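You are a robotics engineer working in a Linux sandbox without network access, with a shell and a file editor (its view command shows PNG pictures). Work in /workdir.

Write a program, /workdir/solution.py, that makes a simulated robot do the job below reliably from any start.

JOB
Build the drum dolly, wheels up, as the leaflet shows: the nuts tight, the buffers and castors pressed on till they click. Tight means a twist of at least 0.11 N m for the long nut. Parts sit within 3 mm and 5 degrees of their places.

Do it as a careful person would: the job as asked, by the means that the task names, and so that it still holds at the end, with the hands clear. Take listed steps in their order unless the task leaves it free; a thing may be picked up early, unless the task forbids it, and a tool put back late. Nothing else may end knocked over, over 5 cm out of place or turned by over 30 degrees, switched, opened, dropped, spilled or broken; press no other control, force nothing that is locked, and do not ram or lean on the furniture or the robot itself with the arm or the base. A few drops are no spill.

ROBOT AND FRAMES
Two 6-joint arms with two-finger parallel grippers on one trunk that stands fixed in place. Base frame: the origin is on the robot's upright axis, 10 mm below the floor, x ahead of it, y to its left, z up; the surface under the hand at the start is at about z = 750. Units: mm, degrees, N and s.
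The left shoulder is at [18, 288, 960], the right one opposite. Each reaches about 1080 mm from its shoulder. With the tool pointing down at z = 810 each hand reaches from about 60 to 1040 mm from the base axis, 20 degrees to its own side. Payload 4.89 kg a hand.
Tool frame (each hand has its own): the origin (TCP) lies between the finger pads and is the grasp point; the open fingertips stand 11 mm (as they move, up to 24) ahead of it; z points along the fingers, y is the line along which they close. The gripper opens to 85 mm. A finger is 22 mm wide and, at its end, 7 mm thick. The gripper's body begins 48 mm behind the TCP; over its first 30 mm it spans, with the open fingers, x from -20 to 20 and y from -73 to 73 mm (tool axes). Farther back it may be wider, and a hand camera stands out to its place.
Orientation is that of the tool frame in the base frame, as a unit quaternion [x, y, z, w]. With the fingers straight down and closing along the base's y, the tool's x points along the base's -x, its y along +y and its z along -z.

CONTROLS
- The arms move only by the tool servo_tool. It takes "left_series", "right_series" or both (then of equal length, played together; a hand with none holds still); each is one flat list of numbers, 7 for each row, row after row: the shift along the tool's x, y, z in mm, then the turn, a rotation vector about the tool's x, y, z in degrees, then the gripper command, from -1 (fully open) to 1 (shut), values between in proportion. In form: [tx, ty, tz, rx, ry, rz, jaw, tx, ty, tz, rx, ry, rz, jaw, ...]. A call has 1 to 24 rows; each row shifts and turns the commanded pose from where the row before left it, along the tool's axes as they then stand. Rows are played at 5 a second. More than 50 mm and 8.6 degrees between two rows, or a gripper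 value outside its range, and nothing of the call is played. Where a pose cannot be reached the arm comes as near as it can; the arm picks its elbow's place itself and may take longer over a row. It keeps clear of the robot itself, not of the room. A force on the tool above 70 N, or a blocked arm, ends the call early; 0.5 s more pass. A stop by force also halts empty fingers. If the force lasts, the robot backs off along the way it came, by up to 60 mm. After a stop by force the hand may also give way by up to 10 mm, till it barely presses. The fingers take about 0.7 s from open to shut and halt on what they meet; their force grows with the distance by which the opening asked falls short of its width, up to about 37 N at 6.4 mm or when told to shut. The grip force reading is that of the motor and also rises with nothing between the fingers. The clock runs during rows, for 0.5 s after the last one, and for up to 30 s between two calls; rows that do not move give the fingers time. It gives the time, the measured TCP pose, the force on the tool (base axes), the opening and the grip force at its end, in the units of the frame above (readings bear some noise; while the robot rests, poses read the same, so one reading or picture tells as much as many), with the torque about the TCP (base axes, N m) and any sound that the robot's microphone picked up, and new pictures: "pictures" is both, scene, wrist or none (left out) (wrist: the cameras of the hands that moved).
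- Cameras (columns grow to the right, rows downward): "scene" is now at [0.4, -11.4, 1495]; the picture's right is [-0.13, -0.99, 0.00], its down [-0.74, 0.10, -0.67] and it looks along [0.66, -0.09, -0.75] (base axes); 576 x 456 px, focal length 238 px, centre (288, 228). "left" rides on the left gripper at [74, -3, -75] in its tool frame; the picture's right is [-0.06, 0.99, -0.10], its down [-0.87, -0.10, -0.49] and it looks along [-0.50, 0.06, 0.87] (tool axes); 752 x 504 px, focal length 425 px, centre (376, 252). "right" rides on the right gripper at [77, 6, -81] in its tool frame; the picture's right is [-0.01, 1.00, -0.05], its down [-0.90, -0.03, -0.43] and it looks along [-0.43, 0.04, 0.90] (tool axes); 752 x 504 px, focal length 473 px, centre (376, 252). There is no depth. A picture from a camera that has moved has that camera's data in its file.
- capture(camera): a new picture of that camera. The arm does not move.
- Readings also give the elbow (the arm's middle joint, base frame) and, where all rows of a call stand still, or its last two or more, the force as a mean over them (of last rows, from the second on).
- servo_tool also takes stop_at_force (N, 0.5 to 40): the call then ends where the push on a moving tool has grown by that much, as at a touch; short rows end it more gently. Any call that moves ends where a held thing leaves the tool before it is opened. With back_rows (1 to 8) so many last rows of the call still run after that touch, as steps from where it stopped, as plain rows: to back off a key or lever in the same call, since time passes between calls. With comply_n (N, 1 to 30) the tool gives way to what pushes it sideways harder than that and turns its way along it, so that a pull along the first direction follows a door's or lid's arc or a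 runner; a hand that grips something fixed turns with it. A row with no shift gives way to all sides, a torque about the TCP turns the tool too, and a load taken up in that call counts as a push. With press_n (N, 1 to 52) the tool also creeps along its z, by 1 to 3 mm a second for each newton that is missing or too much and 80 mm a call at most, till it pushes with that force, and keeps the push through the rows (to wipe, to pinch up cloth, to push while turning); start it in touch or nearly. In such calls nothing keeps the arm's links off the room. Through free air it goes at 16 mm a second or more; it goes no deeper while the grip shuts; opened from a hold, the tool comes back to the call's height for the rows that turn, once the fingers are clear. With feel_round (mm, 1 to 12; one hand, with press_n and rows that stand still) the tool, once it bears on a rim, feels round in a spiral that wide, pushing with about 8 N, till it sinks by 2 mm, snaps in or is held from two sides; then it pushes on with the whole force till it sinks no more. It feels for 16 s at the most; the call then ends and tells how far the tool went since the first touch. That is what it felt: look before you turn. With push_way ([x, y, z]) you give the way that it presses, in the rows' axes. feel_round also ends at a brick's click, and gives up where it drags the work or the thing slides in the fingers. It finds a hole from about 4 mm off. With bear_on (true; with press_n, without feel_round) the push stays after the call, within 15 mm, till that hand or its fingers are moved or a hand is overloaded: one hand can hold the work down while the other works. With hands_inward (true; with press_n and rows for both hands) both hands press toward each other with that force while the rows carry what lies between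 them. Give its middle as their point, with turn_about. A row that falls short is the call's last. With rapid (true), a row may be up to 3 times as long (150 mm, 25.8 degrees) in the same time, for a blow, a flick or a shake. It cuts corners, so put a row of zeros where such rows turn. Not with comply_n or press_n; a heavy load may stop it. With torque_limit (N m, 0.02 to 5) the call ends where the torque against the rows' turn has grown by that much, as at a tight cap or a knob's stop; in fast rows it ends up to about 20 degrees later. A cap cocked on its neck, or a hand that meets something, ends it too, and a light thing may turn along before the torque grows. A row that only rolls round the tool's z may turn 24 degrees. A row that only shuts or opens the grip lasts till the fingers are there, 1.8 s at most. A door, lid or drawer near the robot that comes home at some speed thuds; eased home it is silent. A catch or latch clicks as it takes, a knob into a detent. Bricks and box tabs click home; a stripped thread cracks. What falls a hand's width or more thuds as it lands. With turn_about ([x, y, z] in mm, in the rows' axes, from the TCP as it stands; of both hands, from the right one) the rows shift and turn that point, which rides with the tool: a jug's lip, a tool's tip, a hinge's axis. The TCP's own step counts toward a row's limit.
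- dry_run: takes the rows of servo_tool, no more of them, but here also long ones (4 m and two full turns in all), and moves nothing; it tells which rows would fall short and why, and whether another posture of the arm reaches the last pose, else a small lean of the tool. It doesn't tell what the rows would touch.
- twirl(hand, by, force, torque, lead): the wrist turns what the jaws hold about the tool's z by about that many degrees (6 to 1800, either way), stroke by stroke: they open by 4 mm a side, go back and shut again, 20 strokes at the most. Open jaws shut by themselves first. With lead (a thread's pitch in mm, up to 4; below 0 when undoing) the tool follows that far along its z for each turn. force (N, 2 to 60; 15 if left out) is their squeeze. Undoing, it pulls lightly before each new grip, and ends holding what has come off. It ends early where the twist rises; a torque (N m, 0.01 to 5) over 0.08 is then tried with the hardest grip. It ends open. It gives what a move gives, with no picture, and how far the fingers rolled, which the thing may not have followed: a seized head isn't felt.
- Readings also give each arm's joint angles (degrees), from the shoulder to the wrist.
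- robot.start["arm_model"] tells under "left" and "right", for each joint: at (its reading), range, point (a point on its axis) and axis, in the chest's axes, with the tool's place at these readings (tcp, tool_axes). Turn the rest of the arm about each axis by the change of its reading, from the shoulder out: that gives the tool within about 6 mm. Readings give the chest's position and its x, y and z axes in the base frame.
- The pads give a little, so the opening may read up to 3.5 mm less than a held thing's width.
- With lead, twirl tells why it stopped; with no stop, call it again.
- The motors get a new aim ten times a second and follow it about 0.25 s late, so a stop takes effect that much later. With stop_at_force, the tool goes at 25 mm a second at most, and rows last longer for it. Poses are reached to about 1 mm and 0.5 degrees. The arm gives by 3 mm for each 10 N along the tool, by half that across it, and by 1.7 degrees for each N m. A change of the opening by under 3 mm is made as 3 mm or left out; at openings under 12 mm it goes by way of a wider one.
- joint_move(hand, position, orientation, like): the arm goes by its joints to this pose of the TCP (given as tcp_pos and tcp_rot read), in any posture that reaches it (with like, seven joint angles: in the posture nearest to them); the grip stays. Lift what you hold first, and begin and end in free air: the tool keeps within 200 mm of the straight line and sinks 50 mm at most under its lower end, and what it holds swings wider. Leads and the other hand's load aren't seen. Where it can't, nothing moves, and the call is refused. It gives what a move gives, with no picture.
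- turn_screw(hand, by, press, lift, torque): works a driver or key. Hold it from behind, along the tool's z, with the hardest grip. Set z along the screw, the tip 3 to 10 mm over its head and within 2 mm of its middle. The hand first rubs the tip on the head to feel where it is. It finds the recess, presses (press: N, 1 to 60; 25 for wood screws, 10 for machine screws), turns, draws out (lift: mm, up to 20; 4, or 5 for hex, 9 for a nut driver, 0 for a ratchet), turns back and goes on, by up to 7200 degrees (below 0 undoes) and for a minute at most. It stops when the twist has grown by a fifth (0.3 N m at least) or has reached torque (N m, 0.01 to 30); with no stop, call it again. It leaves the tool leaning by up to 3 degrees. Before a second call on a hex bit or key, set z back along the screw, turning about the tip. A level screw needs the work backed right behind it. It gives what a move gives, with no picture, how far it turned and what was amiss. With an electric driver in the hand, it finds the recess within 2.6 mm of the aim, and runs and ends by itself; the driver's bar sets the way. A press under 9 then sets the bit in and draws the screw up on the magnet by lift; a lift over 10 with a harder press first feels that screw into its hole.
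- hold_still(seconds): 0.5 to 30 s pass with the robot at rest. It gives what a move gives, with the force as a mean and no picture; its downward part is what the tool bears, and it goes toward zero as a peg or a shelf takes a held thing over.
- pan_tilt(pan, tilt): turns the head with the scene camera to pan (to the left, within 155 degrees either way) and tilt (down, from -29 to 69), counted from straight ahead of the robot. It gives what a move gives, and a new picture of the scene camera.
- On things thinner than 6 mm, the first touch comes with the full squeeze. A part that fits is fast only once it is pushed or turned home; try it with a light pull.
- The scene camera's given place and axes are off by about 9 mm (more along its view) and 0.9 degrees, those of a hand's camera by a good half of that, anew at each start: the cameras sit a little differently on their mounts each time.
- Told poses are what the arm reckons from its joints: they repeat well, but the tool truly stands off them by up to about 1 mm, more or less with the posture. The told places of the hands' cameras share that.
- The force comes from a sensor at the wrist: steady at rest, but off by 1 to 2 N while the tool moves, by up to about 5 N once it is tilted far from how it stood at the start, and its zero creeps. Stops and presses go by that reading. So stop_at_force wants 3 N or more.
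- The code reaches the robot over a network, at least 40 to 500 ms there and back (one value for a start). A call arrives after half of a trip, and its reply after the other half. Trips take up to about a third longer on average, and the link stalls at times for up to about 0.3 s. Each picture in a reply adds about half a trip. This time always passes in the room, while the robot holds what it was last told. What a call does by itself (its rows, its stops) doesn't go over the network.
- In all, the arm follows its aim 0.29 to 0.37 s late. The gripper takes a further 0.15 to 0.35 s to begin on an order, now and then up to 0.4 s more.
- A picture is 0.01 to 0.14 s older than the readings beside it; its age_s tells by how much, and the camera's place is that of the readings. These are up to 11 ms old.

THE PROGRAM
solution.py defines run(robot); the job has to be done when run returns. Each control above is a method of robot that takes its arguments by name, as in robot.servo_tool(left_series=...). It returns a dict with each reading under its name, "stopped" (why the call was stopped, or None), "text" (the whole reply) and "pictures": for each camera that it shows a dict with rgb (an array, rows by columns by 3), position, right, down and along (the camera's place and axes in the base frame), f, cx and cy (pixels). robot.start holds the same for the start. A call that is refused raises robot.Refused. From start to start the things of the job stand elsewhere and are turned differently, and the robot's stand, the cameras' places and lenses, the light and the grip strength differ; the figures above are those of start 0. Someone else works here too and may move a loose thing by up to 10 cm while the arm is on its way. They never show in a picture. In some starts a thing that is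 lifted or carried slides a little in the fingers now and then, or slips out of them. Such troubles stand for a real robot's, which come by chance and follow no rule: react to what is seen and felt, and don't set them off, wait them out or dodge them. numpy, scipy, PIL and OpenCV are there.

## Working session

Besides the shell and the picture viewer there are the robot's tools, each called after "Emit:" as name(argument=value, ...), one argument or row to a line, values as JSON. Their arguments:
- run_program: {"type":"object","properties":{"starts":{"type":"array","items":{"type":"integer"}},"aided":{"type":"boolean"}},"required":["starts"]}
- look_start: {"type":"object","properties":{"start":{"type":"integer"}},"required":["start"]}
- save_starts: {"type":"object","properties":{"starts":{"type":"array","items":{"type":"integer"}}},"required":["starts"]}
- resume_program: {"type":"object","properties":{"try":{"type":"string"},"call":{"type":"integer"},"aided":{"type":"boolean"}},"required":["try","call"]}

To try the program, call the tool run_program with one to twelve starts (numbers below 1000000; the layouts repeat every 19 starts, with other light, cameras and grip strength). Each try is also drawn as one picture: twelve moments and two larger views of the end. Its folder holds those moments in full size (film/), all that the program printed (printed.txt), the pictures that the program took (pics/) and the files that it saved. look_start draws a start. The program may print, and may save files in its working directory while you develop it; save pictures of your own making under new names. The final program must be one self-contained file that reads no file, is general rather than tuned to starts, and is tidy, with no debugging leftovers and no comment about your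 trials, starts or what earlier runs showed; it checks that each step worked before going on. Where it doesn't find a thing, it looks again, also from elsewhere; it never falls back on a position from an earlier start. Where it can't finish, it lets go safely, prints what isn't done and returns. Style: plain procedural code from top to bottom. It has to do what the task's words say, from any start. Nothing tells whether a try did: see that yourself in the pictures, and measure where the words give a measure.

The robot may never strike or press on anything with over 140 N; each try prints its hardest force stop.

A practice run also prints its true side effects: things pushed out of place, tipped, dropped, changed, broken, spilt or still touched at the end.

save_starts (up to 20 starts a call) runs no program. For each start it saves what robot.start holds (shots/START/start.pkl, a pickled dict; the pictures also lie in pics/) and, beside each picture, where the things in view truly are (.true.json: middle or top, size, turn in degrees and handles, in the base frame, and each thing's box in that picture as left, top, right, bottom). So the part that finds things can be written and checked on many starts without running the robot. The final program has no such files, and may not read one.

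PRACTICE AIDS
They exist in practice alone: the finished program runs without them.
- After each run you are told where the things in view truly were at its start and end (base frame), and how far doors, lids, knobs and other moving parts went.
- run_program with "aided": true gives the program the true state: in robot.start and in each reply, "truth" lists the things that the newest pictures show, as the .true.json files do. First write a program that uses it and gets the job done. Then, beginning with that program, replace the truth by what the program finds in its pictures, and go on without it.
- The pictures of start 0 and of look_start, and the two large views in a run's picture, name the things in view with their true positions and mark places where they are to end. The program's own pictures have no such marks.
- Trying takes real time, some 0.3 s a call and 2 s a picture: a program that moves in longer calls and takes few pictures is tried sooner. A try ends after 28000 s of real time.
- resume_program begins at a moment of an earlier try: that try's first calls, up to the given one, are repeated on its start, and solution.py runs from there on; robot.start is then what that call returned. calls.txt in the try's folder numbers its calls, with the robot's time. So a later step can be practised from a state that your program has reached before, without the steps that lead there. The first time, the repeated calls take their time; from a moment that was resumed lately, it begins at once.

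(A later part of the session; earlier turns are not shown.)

Emit:
run_program(
  starts=[312,314,315,316,317,318,319,320,321,322,323,326],
)

```text
start 312: the program ran to its end; ended at 2455 s after 805 calls; force stops 0; side effects: none; picture: runs/028_start312/film.png
truly, at the start (base frame, mm): dolly pan middle [712.0, 12.0, 772.0], turned -89.0 degrees; dolly leg middle [633.0, 186.0, 753.0], turned 13.0 degrees; thick washer middle [827.0, 361.0, 759.0], turned -99.0 degrees; dolly leg middle [675.0, 255.0, 753.0], turned 4.0 degrees; thick washer middle [823.0, 307.0, 759.0], turned 88.0 degrees; dolly leg middle [672.0, 343.0, 753.0], turned 121.0 degrees; thick washer middle [810.0, 251.0, 759.0], turned 85.0 degrees; dolly leg middle [880.0, 455.0, 753.0], turned 150.0 degrees; thick washer middle [800.0, 202.0, 759.0], turned -82.0 degrees; long nut middle [631.0, -398.0, 749.0], turned -88.0 degrees; swivel castor middle [565.0, -394.0, 754.0], turned 128.0 degrees; round buffer middle [1038.0, 285.0, 751.0], turned -77.0 degrees; long nut middle [713.0, 415.0, 749.0], turned -172.0 degrees; swivel castor middle [659.0, -184.0, 754.0], turned -98.0 degrees; round buffer middle [672.0, -302.0, 751.0], turned -16.0 degrees; long nut middle [995.0, 230.0, 749.0], turned 24.0 degrees
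truly, at the end (base frame, mm): dolly pan middle [711.0, 13.0, 772.0], turned -89.0 degrees; dolly leg middle [772.0, -47.0, 782.0], turned -45.0 degrees; thick washer middle [658.0, 66.0, 788.0], turned -83.0 degrees; dolly leg middle [771.0, 73.0, 782.0], turned 46.0 degrees; thick washer middle [659.0, -40.0, 788.0], turned 104.0 degrees; dolly leg middle [652.0, -47.0, 782.0], turned -135.0 degrees; thick washer middle [764.0, 66.0, 788.0], turned 104.0 degrees; dolly leg middle [652.0, 72.0, 782.0], turned 136.0 degrees; thick washer middle [765.0, -39.0, 788.0], turned -65.0 degrees; long nut middle [764.0, 67.0, 804.0], turned 163.0 degrees; swivel castor middle [806.0, 109.0, 812.0], turned 46.0 degrees; round buffer middle [584.0, 12.0, 781.0], turned -47.0 degrees; long nut middle [659.0, -40.0, 804.0], turned 17.0 degrees; swivel castor middle [617.0, -83.0, 812.0], turned -135.0 degrees; round buffer middle [839.0, 14.0, 781.0], turned 43.0 degrees; long nut middle [658.0, 66.0, 804.0], turned -15.0 degrees
A leg is on.
A leg is on.
A leg is on.
A leg is on.
A washer is on.
A washer is on.
A washer is on.
A washer is on.
A nut is on.
A nut is on.
A nut is on.
A nut is on.
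A buffer is on.
A buffer is on.
A buffer is on.
Setback: a buffer no longer lies in the jaws as it was taken
A buffer is on.
A castor is on.
A castor is on.
A castor is on.
A castor is on.
The dolly is built.

start 314: the program ran to its end; ended at 5938 s after 2410 calls; force stops 0; side effects: none; picture: runs/028_start314/film.png
truly, at the start (base frame, mm): dolly pan middle [584.0, 77.0, 775.0], turned -83.0 degrees; dolly leg middle [511.0, 255.0, 756.0], turned 18.0 degrees; thick washer middle [600.0, 472.0, 762.0], turned 93.0 degrees; dolly leg middle [421.0, 336.0, 756.0], turned -83.0 degrees; thick washer middle [610.0, 410.0, 762.0], turned -91.0 degrees; dolly leg middle [735.0, 452.0, 756.0], turned -20.0 degrees; thick washer middle [616.0, 347.0, 762.0], turned -86.0 degrees; dolly leg middle [449.0, 460.0, 756.0], turned 172.0 degrees; thick washer middle [621.0, 285.0, 762.0], turned 97.0 degrees; long nut middle [683.0, 361.0, 753.0], turned 158.0 degrees; swivel castor middle [873.0, -169.0, 757.0], turned -64.0 degrees; round buffer middle [523.0, -239.0, 754.0], turned -28.0 degrees; long nut middle [544.0, 467.0, 753.0], turned -137.0 degrees; swivel castor middle [676.0, -307.0, 757.0], turned 164.0 degrees; round buffer middle [501.0, -352.0, 754.0], turned -153.0 degrees; long nut middle [789.0, 373.0, 753.0], turned 48.0 degrees
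truly, at the end (base frame, mm): dolly pan middle [585.0, 79.0, 775.0], turned -82.0 degrees; dolly leg middle [636.0, 147.0, 786.0], turned 53.0 degrees; dolly leg middle [653.0, 29.0, 786.0], turned -35.0 degrees; dolly leg middle [518.0, 130.0, 786.0], turned 143.0 degrees; dolly leg middle [535.0, 11.0, 786.0], turned -127.0 degrees; thick washer middle [646.0, 33.0, 791.0], turned 91.0 degrees; long nut middle [630.0, 139.0, 808.0], turned -124.0 degrees; swivel castor middle [873.0, -169.0, 757.0], turned -65.0 degrees; round buffer middle [567.0, 206.0, 784.0], turned 11.0 degrees; long nut middle [646.0, 33.0, 808.0], turned -29.0 degrees; swivel castor middle [504.0, -29.0, 816.0], turned -127.0 degrees; round buffer middle [604.0, -48.0, 784.0], turned -148.0 degrees; long nut middle [540.0, 18.0, 808.0], turned -86.0 degrees; swivel castor middle [628.0, -205.0, 757.0], turned -164.0 degrees; round buffer middle [458.0, 60.0, 784.0], turned -67.0 degrees; long nut middle [525.0, 124.0, 808.0], turned -34.0 degrees
A leg is on.
A leg is on.
A leg is on.
A leg is on.
A washer is on.
A washer is on.
A washer is on.
A washer is on.
A nut is on.
Setback: the left hand was stopped: stopped in row 5 (left hand): the held thing left the tool; the commanded pose is now the measured one
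Setback: a nut does not go on
Setback: a nut is no longer where it was
A nut is on.
A nut is on.
Setback: a nut does not go on
Setback: a nut could not be taken from where it lay
A nut is on.
A buffer is on.
A buffer is on.
A buffer is on.
A buffer is on.
Setback: a castor does not go on
Setback: a castor does not go on
A castor is on.
Setback: a castor does not go on
Setback: a castor does not go on
Setback: a castor does not go on
Setback: a castor does not go on
Setback: a castor could not be taken from where it lay
Setback: a castor does not go on
Setback: a castor does not go on
Setback: a castor could not be taken from where it lay
Setback: a castor does not go on
Setback: a castor does not go on
Not done: 3 of the castors.

start 315: the program ran to its end; ended at 1962 s after 749 calls; force stops 0; side effects: none; picture: runs/028_start315/film.png
truly, at the start (base frame, mm): dolly pan middle [685.0, 8.0, 772.0], turned -81.0 degrees; dolly leg middle [621.0, 196.0, 753.0], turned 171.0 degrees; thick washer middle [766.0, 374.0, 760.0], turned -95.0 degrees; dolly leg middle [652.0, 256.0, 753.0], turned 179.0 degrees; thick washer middle [764.0, 315.0, 760.0], turned -71.0 degrees; dolly leg middle [657.0, 317.0, 753.0], turned -16.0 degrees; thick washer middle [756.0, 258.0, 760.0], turned 61.0 degrees; dolly leg middle [591.0, 387.0, 753.0], turned 25.0 degrees; thick washer middle [756.0, 210.0, 760.0], turned 110.0 degrees; long nut middle [685.0, 388.0, 749.0], turned 76.0 degrees; swivel castor middle [739.0, -213.0, 754.0], turned -49.0 degrees; round buffer middle [819.0, 216.0, 751.0], turned 55.0 degrees; long nut middle [859.0, 312.0, 749.0], turned 10.0 degrees; swivel castor middle [915.0, -326.0, 754.0], turned -128.0 degrees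; round buffer middle [562.0, -194.0, 751.0], turned -161.0 degrees; long nut middle [623.0, -397.0, 749.0], turned -169.0 degrees
truly, at the end (base frame, mm): dolly pan middle [685.0, 9.0, 772.0], turned -81.0 degrees; dolly leg middle [634.0, -61.0, 783.0], turned -127.0 degrees; thick washer middle [623.0, 55.0, 788.0], turned -104.0 degrees; dolly leg middle [616.0, 60.0, 783.0], turned 143.0 degrees; thick washer middle [639.0, -53.0, 788.0], turned -74.0 degrees; dolly leg middle [736.0, 79.0, 783.0], turned 53.0 degrees; thick washer middle [730.0, 70.0, 788.0], turned 60.0 degrees; dolly leg middle [755.0, -43.0, 783.0], turned -36.0 degrees; thick washer middle [747.0, -37.0, 788.0], turned 106.0 degrees; long nut middle [731.0, 71.0, 805.0], turned 86.0 degrees; swivel castor middle [603.0, -102.0, 813.0], turned -126.0 degrees; round buffer middle [704.0, -120.0, 781.0], turned 96.0 degrees; long nut middle [639.0, -53.0, 805.0], turned -62.0 degrees; swivel castor middle [575.0, 91.0, 813.0], turned 143.0 degrees; round buffer middle [814.0, 28.0, 781.0], turned -94.0 degrees; long nut middle [623.0, 55.0, 805.0], turned -92.0 degrees
A leg is on.
A leg is on.
A leg is on.
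A leg is on.
A washer is on.
A washer is on.
A washer is on.
A washer is on.
A nut is on.
A nut is on.
A nut is on.
A nut is on.
A buffer is on.
A buffer is on.
A buffer is on.
A buffer is on.
A castor is on.
A castor is on.
A castor is on.
A castor is on.
The dolly is built.

start 316: the program ran to its end; ended at 2415 s after 835 calls; force stops 0; side effects: none; picture: runs/028_start316/film.png
truly, at the start (base frame, mm): dolly pan middle [740.0, 59.0, 777.0], turned -110.0 degrees; dolly leg middle [622.0, 397.0, 759.0], turned 76.0 degrees; thick washer middle [820.0, 408.0, 766.0], turned -85.0 degrees; dolly leg middle [681.0, 244.0, 759.0], turned -170.0 degrees; thick washer middle [814.0, 356.0, 766.0], turned -92.0 degrees; dolly leg middle [714.0, 348.0, 759.0], turned 14.0 degrees; thick washer middle [816.0, 299.0, 766.0], turned 90.0 degrees; dolly leg middle [721.0, 417.0, 759.0], turned -12.0 degrees; thick washer middle [807.0, 245.0, 766.0], turned -101.0 degrees; long nut middle [598.0, -268.0, 755.0], turned -75.0 degrees; swivel castor middle [912.0, -238.0, 760.0], turned 29.0 degrees; round buffer middle [974.0, 282.0, 757.0], turned 137.0 degrees; long nut middle [638.0, -178.0, 755.0], turned 90.0 degrees; swivel castor middle [898.0, -314.0, 760.0], turned -117.0 degrees; round buffer middle [872.0, 195.0, 757.0], turned 54.0 degrees; long nut middle [747.0, -266.0, 755.0], turned 64.0 degrees
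truly, at the end (base frame, mm): dolly pan middle [740.0, 60.0, 777.0], turned -110.0 degrees; dolly leg middle [816.0, 95.0, 787.0], turned 25.0 degrees; thick washer middle [709.0, 126.0, 793.0], turned -87.0 degrees; dolly leg middle [666.0, 24.0, 787.0], turned -155.0 degrees; dolly leg middle [776.0, -16.0, 787.0], turned -65.0 degrees; thick washer middle [807.0, 91.0, 793.0], turned 86.0 degrees; dolly leg middle [706.0, 135.0, 787.0], turned 115.0 degrees; long nut middle [807.0, 91.0, 809.0], turned 175.0 degrees; swivel castor middle [685.0, 180.0, 817.0], turned 113.0 degrees; round buffer middle [623.0, 102.0, 786.0], turned 148.0 degrees; long nut middle [709.0, 127.0, 809.0], turned 176.0 degrees; swivel castor middle [861.0, 116.0, 817.0], turned 25.0 degrees; round buffer middle [698.0, -58.0, 786.0], turned 34.0 degrees; long nut middle [772.0, -7.0, 809.0], turned -163.0 degrees; swivel castor middle [622.0, 3.0, 817.0], turned -155.0 degrees; round buffer middle [783.0, 177.0, 786.0], turned 171.0 degrees
A leg is on.
A leg is on.
A leg is on.
A leg is on.
A washer is on.
A washer is on.
A washer is on.
A washer is on.
A nut is on.
Setback: a nut is no longer where it was
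A nut is on.
A nut is on.
A nut is on.
A buffer is on.
A buffer is on.
A buffer is on.
A buffer is on.
A castor is on.
A castor is on.
A castor is on.
A castor is on.
The dolly is built.

start 317: the program ran to its end; ended at 2373 s after 816 calls; force stops 0; side effects: none; picture: runs/028_start317/film.png
truly, at the start (base frame, mm): dolly pan middle [697.0, 63.0, 766.0], turned -81.0 degrees; dolly leg middle [576.0, 259.0, 748.0], turned -172.0 degrees; thick washer middle [726.0, 445.0, 754.0], turned 97.0 degrees; dolly leg middle [622.0, 320.0, 748.0], turned 15.0 degrees; thick washer middle [733.0, 391.0, 754.0], turned 97.0 degrees; dolly leg middle [617.0, 385.0, 748.0], turned 3.0 degrees; thick washer middle [740.0, 337.0, 754.0], turned 97.0 degrees; dolly leg middle [627.0, 447.0, 748.0], turned 16.0 degrees; thick washer middle [747.0, 283.0, 754.0], turned 97.0 degrees; long nut middle [937.0, 435.0, 750.0], turned 91.0 degrees; swivel castor middle [829.0, -368.0, 749.0], turned 55.0 degrees; round buffer middle [649.0, -154.0, 747.0], turned 125.0 degrees; long nut middle [815.0, 268.0, 745.0], turned -142.0 degrees; swivel castor middle [740.0, -184.0, 749.0], turned 96.0 degrees; round buffer middle [580.0, -245.0, 747.0], turned -170.0 degrees; long nut middle [865.0, 372.0, 745.0], turned -91.0 degrees
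truly, at the end (base frame, mm): dolly pan middle [696.0, 63.0, 766.0], turned -81.0 degrees; dolly leg middle [650.0, -1.0, 776.0], turned -126.0 degrees; thick washer middle [640.0, 105.0, 781.0], turned 91.0 degrees; dolly leg middle [760.0, 15.0, 776.0], turned -36.0 degrees; thick washer middle [655.0, 6.0, 781.0], turned 91.0 degrees; dolly leg middle [744.0, 127.0, 776.0], turned 54.0 degrees; thick washer middle [738.0, 119.0, 781.0], turned 93.0 degrees; dolly leg middle [633.0, 110.0, 776.0], turned 143.0 degrees; thick washer middle [753.0, 22.0, 781.0], turned 91.0 degrees; long nut middle [738.0, 119.0, 796.0], turned 162.0 degrees; swivel castor middle [596.0, 138.0, 804.0], turned 144.0 degrees; round buffer middle [679.0, 181.0, 774.0], turned 165.0 degrees; long nut middle [753.0, 21.0, 796.0], turned 134.0 degrees; swivel castor middle [623.0, -39.0, 804.0], turned -125.0 degrees; round buffer middle [814.0, 81.0, 774.0], turned -102.0 degrees; long nut middle [640.0, 105.0, 796.0], turned -108.0 degrees
A leg is on.
A leg is on.
A leg is on.
Setback: a leg is no longer where it was
A leg is on.
A washer is on.
A washer is on.
A washer is on.
A washer is on.
A nut is on.
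A nut is on.
A nut is on.
A nut is on.
A buffer is on.
A buffer is on.
A buffer is on.
A buffer is on.
A castor is on.
A castor is on.
A castor is on.
A castor is on.
The dolly is built.

start 318: the program ran to its end; ended at 2350 s after 827 calls; force stops 0; side effects: none; picture: runs/028_start318/film.png
truly, at the start (base frame, mm): dolly pan middle [715.0, -77.0, 765.0], turned -82.0 degrees; dolly leg middle [693.0, 132.0, 747.0], turned 10.0 degrees; thick washer middle [775.0, 321.0, 752.0], turned -62.0 degrees; dolly leg middle [652.0, 189.0, 747.0], turned 169.0 degrees; thick washer middle [777.0, 259.0, 752.0], turned -82.0 degrees; dolly leg middle [564.0, 158.0, 747.0], turned -94.0 degrees; thick washer middle [783.0, 203.0, 752.0], turned 120.0 degrees; dolly leg middle [619.0, 341.0, 747.0], turned 162.0 degrees; thick washer middle [790.0, 140.0, 752.0], turned -83.0 degrees; long nut middle [917.0, 223.0, 743.0], turned -156.0 degrees; swivel castor middle [997.0, -299.0, 748.0], turned 42.0 degrees; round buffer middle [736.0, -285.0, 745.0], turned -172.0 degrees; long nut middle [648.0, -259.0, 743.0], turned -102.0 degrees; swivel castor middle [663.0, -453.0, 748.0], turned -85.0 degrees; round buffer middle [750.0, -392.0, 745.0], turned 96.0 degrees; long nut middle [702.0, -368.0, 743.0], turned -110.0 degrees
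truly, at the end (base frame, mm): dolly pan middle [715.0, -75.0, 765.0], turned -82.0 degrees; dolly leg middle [765.0, -10.0, 775.0], turned 52.0 degrees; thick washer middle [657.0, -31.0, 780.0], turned -76.0 degrees; dolly leg middle [666.0, -140.0, 775.0], turned -127.0 degrees; thick washer middle [671.0, -134.0, 780.0], turned -89.0 degrees; dolly leg middle [780.0, -125.0, 775.0], turned -37.0 degrees; thick washer middle [759.0, -17.0, 780.0], turned 104.0 degrees; dolly leg middle [650.0, -26.0, 775.0], turned 143.0 degrees; thick washer middle [772.0, -120.0, 780.0], turned -89.0 degrees; long nut middle [657.0, -31.0, 796.0], turned -62.0 degrees; swivel castor middle [611.0, 4.0, 804.0], turned 144.0 degrees; round buffer middle [837.0, -59.0, 774.0], turned -135.0 degrees; long nut middle [759.0, -17.0, 796.0], turned 90.0 degrees; swivel castor middle [636.0, -179.0, 804.0], turned -127.0 degrees; round buffer middle [698.0, 47.0, 774.0], turned 133.0 degrees; long nut middle [772.0, -119.0, 796.0], turned 99.0 degrees
A leg is on.
A leg is on.
A leg is on.
A leg is on.
A washer is on.
A washer is on.
A washer is on.
A washer is on.
A nut is on.
A nut is on.
A nut is on.
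A nut is on.
A buffer is on.
A buffer is on.
Setback: a buffer is no longer where it was
A buffer is on.
A buffer is on.
A castor is on.
A castor is on.
A castor is on.
A castor is on.
The dolly is built.

start 319: the program ran to its end; ended at 1908 s after 725 calls; force stops 0; side effects: none; picture: runs/028_start319/film.png
truly, at the start (base frame, mm): dolly pan middle [637.0, -17.0, 771.0], turned -106.0 degrees; dolly leg middle [581.0, 180.0, 752.0], turned -9.0 degrees; thick washer middle [673.0, 360.0, 757.0], turned -66.0 degrees; dolly leg middle [560.0, 234.0, 752.0], turned 175.0 degrees; thick washer middle [685.0, 299.0, 757.0], turned 100.0 degrees; dolly leg middle [559.0, 289.0, 752.0], turned -176.0 degrees; thick washer middle [700.0, 241.0, 757.0], turned -73.0 degrees; dolly leg middle [524.0, 374.0, 752.0], turned 148.0 degrees; thick washer middle [721.0, 183.0, 757.0], turned -81.0 degrees; long nut middle [655.0, -430.0, 748.0], turned -40.0 degrees; swivel castor middle [697.0, -244.0, 753.0], turned 146.0 degrees; round buffer middle [560.0, -419.0, 750.0], turned -143.0 degrees; long nut middle [867.0, 324.0, 748.0], turned 172.0 degrees; swivel castor middle [596.0, -257.0, 753.0], turned -75.0 degrees; round buffer middle [755.0, 346.0, 750.0], turned -56.0 degrees; long nut middle [867.0, 202.0, 748.0], turned 170.0 degrees
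truly, at the end (base frame, mm): dolly pan middle [635.0, -15.0, 771.0], turned -106.0 degrees; dolly leg middle [711.0, 26.0, 781.0], turned 29.0 degrees; thick washer middle [599.0, 51.0, 787.0], turned -66.0 degrees; dolly leg middle [562.0, -57.0, 781.0], turned -151.0 degrees; thick washer middle [569.0, -52.0, 787.0], turned 101.0 degrees; dolly leg middle [595.0, 58.0, 781.0], turned 119.0 degrees; thick washer middle [672.0, -81.0, 787.0], turned -72.0 degrees; dolly leg middle [678.0, -89.0, 781.0], turned -60.0 degrees; thick washer middle [702.0, 22.0, 787.0], turned -83.0 degrees; long nut middle [599.0, 51.0, 803.0], turned 49.0 degrees; swivel castor middle [703.0, -133.0, 811.0], turned -61.0 degrees; round buffer middle [670.0, 108.0, 780.0], turned -132.0 degrees; long nut middle [570.0, -52.0, 803.0], turned -130.0 degrees; swivel castor middle [518.0, -82.0, 811.0], turned -151.0 degrees; round buffer middle [759.0, -50.0, 780.0], turned -9.0 degrees; long nut middle [672.0, -81.0, 803.0], turned -100.0 degrees
A leg is on.
A leg is on.
A leg is on.
A leg is on.
A washer is on.
A washer is on.
A washer is on.
A washer is on.
A nut is on.
A nut is on.
A nut is on.
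A nut is on.
A buffer is on.
A buffer is on.
A buffer is on.
A buffer is on.
A castor is on.
A castor is on.
A castor is on.
A castor is on.
The dolly is built.

start 320: the program ran to its end; ended at 3853 s after 1347 calls; force stops 0; side effects: none; picture: runs/028_start320/film.png
truly, at the start (base frame, mm): dolly pan middle [724.0, -37.0, 771.0], turned -86.0 degrees; dolly leg middle [645.0, 138.0, 753.0], turned 3.0 degrees; thick washer middle [743.0, 358.0, 758.0], turned 94.0 degrees; dolly leg middle [638.0, 209.0, 753.0], turned -164.0 degrees; thick washer middle [748.0, 296.0, 758.0], turned 94.0 degrees; dolly leg middle [819.0, 312.0, 753.0], turned 114.0 degrees; thick washer middle [753.0, 234.0, 758.0], turned 94.0 degrees; dolly leg middle [646.0, 319.0, 753.0], turned 10.0 degrees; thick washer middle [757.0, 172.0, 758.0], turned 94.0 degrees; long nut middle [944.0, 241.0, 749.0], turned -24.0 degrees; swivel castor middle [964.0, -314.0, 754.0], turned 146.0 degrees; round buffer middle [750.0, -232.0, 751.0], turned 166.0 degrees; long nut middle [902.0, 370.0, 749.0], turned -172.0 degrees; swivel castor middle [678.0, -473.0, 754.0], turned 115.0 degrees; round buffer middle [776.0, -448.0, 751.0], turned -130.0 degrees; long nut middle [592.0, 367.0, 749.0], turned -155.0 degrees
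truly, at the end (base frame, mm): dolly pan middle [715.0, -33.0, 771.0], turned -84.0 degrees; dolly leg middle [780.0, -86.0, 781.0], turned -39.0 degrees; dolly leg middle [663.0, -97.0, 781.0], turned -129.0 degrees; dolly leg middle [651.0, 19.0, 781.0], turned 141.0 degrees; dolly leg middle [768.0, 32.0, 781.0], turned 51.0 degrees; long nut middle [658.0, 14.0, 803.0], turned 14.0 degrees; swivel castor middle [632.0, -136.0, 811.0], turned -127.0 degrees; round buffer middle [702.0, 92.0, 780.0], turned -158.0 degrees; long nut middle [668.0, -90.0, 803.0], turned -47.0 degrees; swivel castor middle [612.0, 50.0, 811.0], turned 141.0 degrees; round buffer middle [728.0, -158.0, 780.0], turned -62.0 degrees; long nut middle [762.0, 25.0, 803.0], turned -44.0 degrees; swivel castor middle [819.0, -117.0, 811.0], turned -38.0 degrees; round buffer middle [840.0, -20.0, 780.0], turned -18.0 degrees; long nut middle [773.0, -79.0, 803.0], turned 68.0 degrees; swivel castor middle [800.0, 70.0, 811.0], turned 51.0 degrees
A leg is on.
A leg is on.
A leg is on.
A leg is on.
A washer is on.
A washer is on.
A washer is on.
A washer is on.
A nut is on.
A nut is on.
A nut is on.
Setback: a nut does not go on
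Setback: a nut no longer lies in the jaws as it was taken
Setback: a nut could not be taken from where it lay
Setback: a nut does not go on
A nut is on.
A buffer is on.
Setback: a buffer did not come up with the jaws
A buffer is on.
Setback: the right hand was stopped: stopped in row 15 (right hand): the held thing left the tool; the commanded pose is now the measured one
A buffer is on.
A buffer is on.
A castor is on.
A castor is on.
A castor is on.
Setback: the right hand was stopped: stopped in row 5 (right hand): the held thing left the tool; the commanded pose is now the measured one
A castor is on.
The dolly is built.

start 321: the program ran to its end; ended at 2343 s after 846 calls; force stops 1, the hardest at 70 N; side effects: none; picture: runs/028_start321/film.png
truly, at the start (base frame, mm): dolly pan middle [637.0, 59.0, 769.0], turned -77.0 degrees; dolly leg middle [565.0, 281.0, 750.0], turned 7.0 degrees; thick washer middle [712.0, 444.0, 755.0], turned -98.0 degrees; dolly leg middle [550.0, 376.0, 750.0], turned -179.0 degrees; thick washer middle [701.0, 387.0, 755.0], turned -109.0 degrees; dolly leg middle [575.0, 506.0, 750.0], turned 177.0 degrees; thick washer middle [686.0, 329.0, 755.0], turned 68.0 degrees; dolly leg middle [583.0, 447.0, 750.0], turned 0.0 degrees; thick washer middle [680.0, 272.0, 755.0], turned 79.0 degrees; long nut middle [745.0, 345.0, 747.0], turned 92.0 degrees; swivel castor middle [892.0, -195.0, 751.0], turned -120.0 degrees; round buffer middle [586.0, -163.0, 748.0], turned 103.0 degrees; long nut middle [812.0, 350.0, 747.0], turned -18.0 degrees; swivel castor middle [656.0, -146.0, 751.0], turned 149.0 degrees; round buffer middle [629.0, -241.0, 748.0], turned 176.0 degrees; long nut middle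 [487.0, 459.0, 747.0], turned 94.0 degrees
truly, at the end (base frame, mm): dolly pan middle [637.0, 60.0, 769.0], turned -77.0 degrees; dolly leg middle [709.0, 15.0, 780.0], turned -33.0 degrees; thick washer middle [574.0, 101.0, 785.0], turned -68.0 degrees; dolly leg middle [592.0, -11.0, 780.0], turned -122.0 degrees; thick washer middle [597.0, -3.0, 785.0], turned -82.0 degrees; dolly leg middle [566.0, 105.0, 780.0], turned 148.0 degrees; thick washer middle [677.0, 123.0, 785.0], turned 95.0 degrees; dolly leg middle [683.0, 131.0, 780.0], turned 57.0 degrees; thick washer middle [700.0, 20.0, 785.0], turned 106.0 degrees; long nut middle [597.0, -4.0, 801.0], turned -13.0 degrees; swivel castor middle [751.0, -13.0, 810.0], turned -33.0 degrees; round buffer middle [665.0, -64.0, 778.0], turned 112.0 degrees; long nut middle [573.0, 100.0, 801.0], turned 168.0 degrees; swivel castor middle [565.0, -53.0, 810.0], turned -122.0 degrees; round buffer middle [513.0, 32.0, 778.0], turned -141.0 degrees; long nut middle [677.0, 123.0, 801.0], turned -11.0 degrees
A leg is on.
A leg is on.
A leg is on.
A leg is on.
A washer is on.
A washer is on.
A washer is on.
A washer is on.
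A nut is on.
Setback: the fingers met something on the way in
A nut is on.
A nut is on.
A nut is on.
A buffer is on.
A buffer is on.
A buffer is on.
A buffer is on.
A castor is on.
A castor is on.
A castor is on.
A castor is on.
The dolly is built.

start 322: the program ran to its end; ended at 1923 s after 756 calls; force stops 1, the hardest at 70 N; side effects: none; picture: runs/028_start322/film.png
truly, at the start (base frame, mm): dolly pan middle [675.0, -34.0, 777.0], turned -85.0 degrees; dolly leg middle [660.0, 185.0, 760.0], turned -5.0 degrees; thick washer middle [824.0, 371.0, 767.0], turned 85.0 degrees; dolly leg middle [667.0, 266.0, 760.0], turned -178.0 degrees; thick washer middle [820.0, 316.0, 767.0], turned 85.0 degrees; dolly leg middle [668.0, 348.0, 760.0], turned -144.0 degrees; thick washer middle [815.0, 260.0, 767.0], turned 85.0 degrees; dolly leg middle [952.0, 363.0, 760.0], turned -82.0 degrees; thick washer middle [811.0, 205.0, 767.0], turned 85.0 degrees; long nut middle [807.0, 148.0, 757.0], turned -21.0 degrees; swivel castor middle [599.0, -286.0, 761.0], turned -138.0 degrees; round buffer middle [544.0, -420.0, 758.0], turned -74.0 degrees; long nut middle [764.0, 343.0, 757.0], turned -70.0 degrees; swivel castor middle [771.0, -474.0, 761.0], turned -121.0 degrees; round buffer middle [676.0, -415.0, 758.0], turned -178.0 degrees; long nut middle [558.0, 240.0, 757.0], turned 37.0 degrees
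truly, at the end (base frame, mm): dolly pan middle [674.0, -34.0, 777.0], turned -85.0 degrees; dolly leg middle [734.0, -85.0, 787.0], turned -39.0 degrees; thick washer middle [621.0, 10.0, 792.0], turned 73.0 degrees; dolly leg middle [625.0, -94.0, 787.0], turned -130.0 degrees; thick washer middle [630.0, -88.0, 792.0], turned 75.0 degrees; dolly leg middle [616.0, 16.0, 787.0], turned 140.0 degrees; thick washer middle [719.0, 18.0, 792.0], turned 77.0 degrees; dolly leg middle [724.0, 26.0, 787.0], turned 50.0 degrees; thick washer middle [727.0, -79.0, 792.0], turned 77.0 degrees; long nut middle [719.0, 19.0, 807.0], turned 161.0 degrees; swivel castor middle [595.0, -129.0, 815.0], turned -130.0 degrees; round buffer middle [664.0, 82.0, 786.0], turned -68.0 degrees; long nut middle [630.0, -88.0, 807.0], turned -79.0 degrees; swivel castor middle [580.0, 46.0, 815.0], turned 138.0 degrees; round buffer middle [558.0, -45.0, 786.0], turned -176.0 degrees; long nut middle [727.0, -79.0, 807.0], turned -79.0 degrees
A leg is on.
A leg is on.
A leg is on.
A leg is on.
A washer is on.
A washer is on.
A washer is on.
A washer is on.
A nut is on.
A nut is on.
A nut is on.
A nut is on.
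A buffer is on.
A buffer is on.
A buffer is on.
A buffer is on.
A castor is on.
A castor is on.
A castor is on.
A castor is on.
The dolly is built.

start 323: the program ran to its end; ended at 2251 s after 783 calls; force stops 1, the hardest at 70 N; side effects: none; picture: runs/028_start323/film.png
truly, at the start (base frame, mm): dolly pan middle [683.0, -110.0, 779.0], turned -88.0 degrees; dolly leg middle [599.0, 101.0, 761.0], turned -73.0 degrees; thick washer middle [739.0, 267.0, 768.0], turned -87.0 degrees; dolly leg middle [896.0, 219.0, 761.0], turned -7.0 degrees; thick washer middle [742.0, 206.0, 768.0], turned 97.0 degrees; dolly leg middle [570.0, 302.0, 761.0], turned -10.0 degrees; thick washer middle [743.0, 146.0, 768.0], turned -89.0 degrees; dolly leg middle [588.0, 248.0, 761.0], turned -4.0 degrees; thick washer middle [747.0, 86.0, 768.0], turned 87.0 degrees; long nut middle [701.0, -434.0, 758.0], turned 113.0 degrees; swivel castor middle [699.0, -521.0, 762.0], turned -171.0 degrees; round buffer middle [813.0, 39.0, 760.0], turned -177.0 degrees; long nut middle [669.0, 175.0, 758.0], turned 163.0 degrees; swivel castor middle [945.0, -393.0, 762.0], turned 106.0 degrees; round buffer middle [840.0, 157.0, 760.0], turned 30.0 degrees; long nut middle [972.0, -517.0, 758.0], turned 31.0 degrees
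truly, at the end (base frame, mm): dolly pan middle [682.0, -109.0, 779.0], turned -88.0 degrees; dolly leg middle [737.0, -51.0, 788.0], turned 47.0 degrees; dolly leg middle [626.0, -55.0, 788.0], turned 137.0 degrees; dolly leg middle [628.0, -165.0, 788.0], turned -134.0 degrees; dolly leg middle [740.0, -163.0, 788.0], turned -43.0 degrees; long nut middle [733.0, -157.0, 809.0], turned -127.0 degrees; swivel castor middle [592.0, -23.0, 816.0], turned 137.0 degrees; round buffer middle [686.0, -227.0, 787.0], turned -178.0 degrees; long nut middle [731.0, -58.0, 809.0], turned -38.0 degrees; swivel castor middle [774.0, -195.0, 816.0], turned -43.0 degrees; round buffer middle [564.0, -112.0, 787.0], turned 33.0 degrees; long nut middle [632.0, -60.0, 809.0], turned -97.0 degrees; swivel castor middle [769.0, -17.0, 816.0], turned 46.0 degrees; round buffer middle [801.0, -105.0, 787.0], turned 40.0 degrees; long nut middle [634.0, -159.0, 809.0], turned -37.0 degrees; swivel castor middle [596.0, -199.0, 816.0], turned -133.0 degrees
A leg is on.
A leg is on.
A leg is on.
A leg is on.
A washer is on.
A washer is on.
A washer is on.
A washer is on.
A nut is on.
A nut is on.
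A nut is on.
A nut is on.
A buffer is on.
A buffer is on.
A buffer is on.
A buffer is on.
A castor is on.
A castor is on.
A castor is on.
A castor is on.
The dolly is built.

start 326: the program ran to its end; ended at 2449 s after 916 calls; force stops 1, the hardest at 70 N; side effects: none; picture: runs/028_start326/film.png
truly, at the start (base frame, mm): dolly pan middle [652.0, -49.0, 770.0], turned -79.0 degrees; dolly leg middle [498.0, 165.0, 752.0], turned -90.0 degrees; thick washer middle [693.0, 278.0, 760.0], turned -43.0 degrees; dolly leg middle [596.0, 133.0, 752.0], turned -146.0 degrees; thick washer middle [709.0, 230.0, 760.0], turned 102.0 degrees; dolly leg middle [601.0, 256.0, 752.0], turned 170.0 degrees; thick washer middle [726.0, 179.0, 760.0], turned -64.0 degrees; dolly leg middle [589.0, 324.0, 752.0], turned -8.0 degrees; thick washer middle [745.0, 127.0, 760.0], turned -69.0 degrees; long nut middle [576.0, -297.0, 749.0], turned 27.0 degrees; swivel castor middle [826.0, -378.0, 753.0], turned -84.0 degrees; round buffer middle [562.0, -535.0, 751.0], turned 87.0 degrees; long nut middle [808.0, 125.0, 749.0], turned -92.0 degrees; swivel castor middle [653.0, -451.0, 753.0], turned -114.0 degrees; round buffer middle [862.0, -487.0, 751.0], turned -41.0 degrees; long nut middle [804.0, 264.0, 749.0], turned -99.0 degrees
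truly, at the end (base frame, mm): dolly pan middle [652.0, -49.0, 770.0], turned -79.0 degrees; dolly leg middle [717.0, -92.0, 780.0], turned -34.0 degrees; dolly leg middle [609.0, -114.0, 780.0], turned -124.0 degrees; dolly leg middle [587.0, -4.0, 780.0], turned 146.0 degrees; dolly leg middle [696.0, 18.0, 780.0], turned 56.0 degrees; swivel castor middle [582.0, -153.0, 808.0], turned -123.0 degrees; round buffer middle [629.0, 69.0, 778.0], turned 98.0 degrees; swivel castor middle [756.0, -118.0, 808.0], turned -34.0 degrees; round buffer middle [535.0, -71.0, 778.0], turned -31.0 degrees; swivel castor middle [722.0, 57.0, 808.0], turned 56.0 degrees; round buffer middle [675.0, -166.0, 778.0], turned -19.0 degrees; long nut middle [594.0, -9.0, 800.0], turned -82.0 degrees; swivel castor middle [548.0, 22.0, 808.0], turned 145.0 degrees; round buffer middle [769.0, -26.0, 778.0], turned 1.0 degrees; folded blue shorts middle [529.0, 564.0, 764.0], turned -91.0 degrees; folded blue shorts middle [533.0, 568.0, 748.0], turned -94.0 degrees
Setback: a leg is no longer where it was
A leg is on.
A leg is on.
A leg is on.
A leg is on.
A washer is on.
A washer is on.
A washer is on.
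A washer is on.
A nut is on.
A nut is on.
A nut is on.
A nut is on.
A buffer is on.
A buffer is on.
A buffer is on.
A buffer is on.
A castor is on.
Setback: a castor does not go on
A castor is on.
A castor is on.
A castor is on.
The dolly is built.
```

```bash
cd /workdir; ls runs/028_start314; ls runs/028_start314/film; ls runs/028_start314/pics | wc -l; head -5 runs/028_start314/calls.txt; wc -l runs/028_start314/calls.txt; cat mk.sh; ls dev
```

```text
calls.txt
film
film.png
pics
printed.txt
solution.py
00_0s.png
01_90s.png
02_240s.png
03_578s.png
04_1085s.png
05_1490s.png
06_2084s.png
07_2853s.png
08_3700s.png
09_4573s.png
10_5341s.png
11_5938s.png
1414
1 2.7 s servo_tool
2 2.9 s capture
3 3.1 s capture
4 5.8 s servo_tool
5 6.0 s capture
2410 runs/028_start314/calls.txt
#!/bin/bash
# mk.sh [max troubles] [extra file]  -> solution.py with trace
cd /workdir; (cat src/*.py dev/trace.py; echo "MAXT=${1:-0}"; [ -n "$2" ] && cat $2) > solution.py; python -m pyflakes solution.py 2>/dev/null | head; python -c "import solution"
base0.py
boot.py
c217.py
c217b.py
cal1.py
det.py
dims.py
ed.py
exp1.py
gp.py
gp2.py
ins.py
lf.py
lg.sh
loads.py
lp.py
m1.py
m2.py
m3.py
m4.py
ml.py
ml2.py
ml3.py
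ml4.py
ml5.py
mont.py
mos.py
mos2.py
nuts.py
prep.py
py.py
rt.py
rt2.py
rt3.py
st.py
t.py
top.py
trace.py
u.py
wp.py
x_drop.py
x_drop2.py
x_miss.py
x_skip.py
x_torque.py
```

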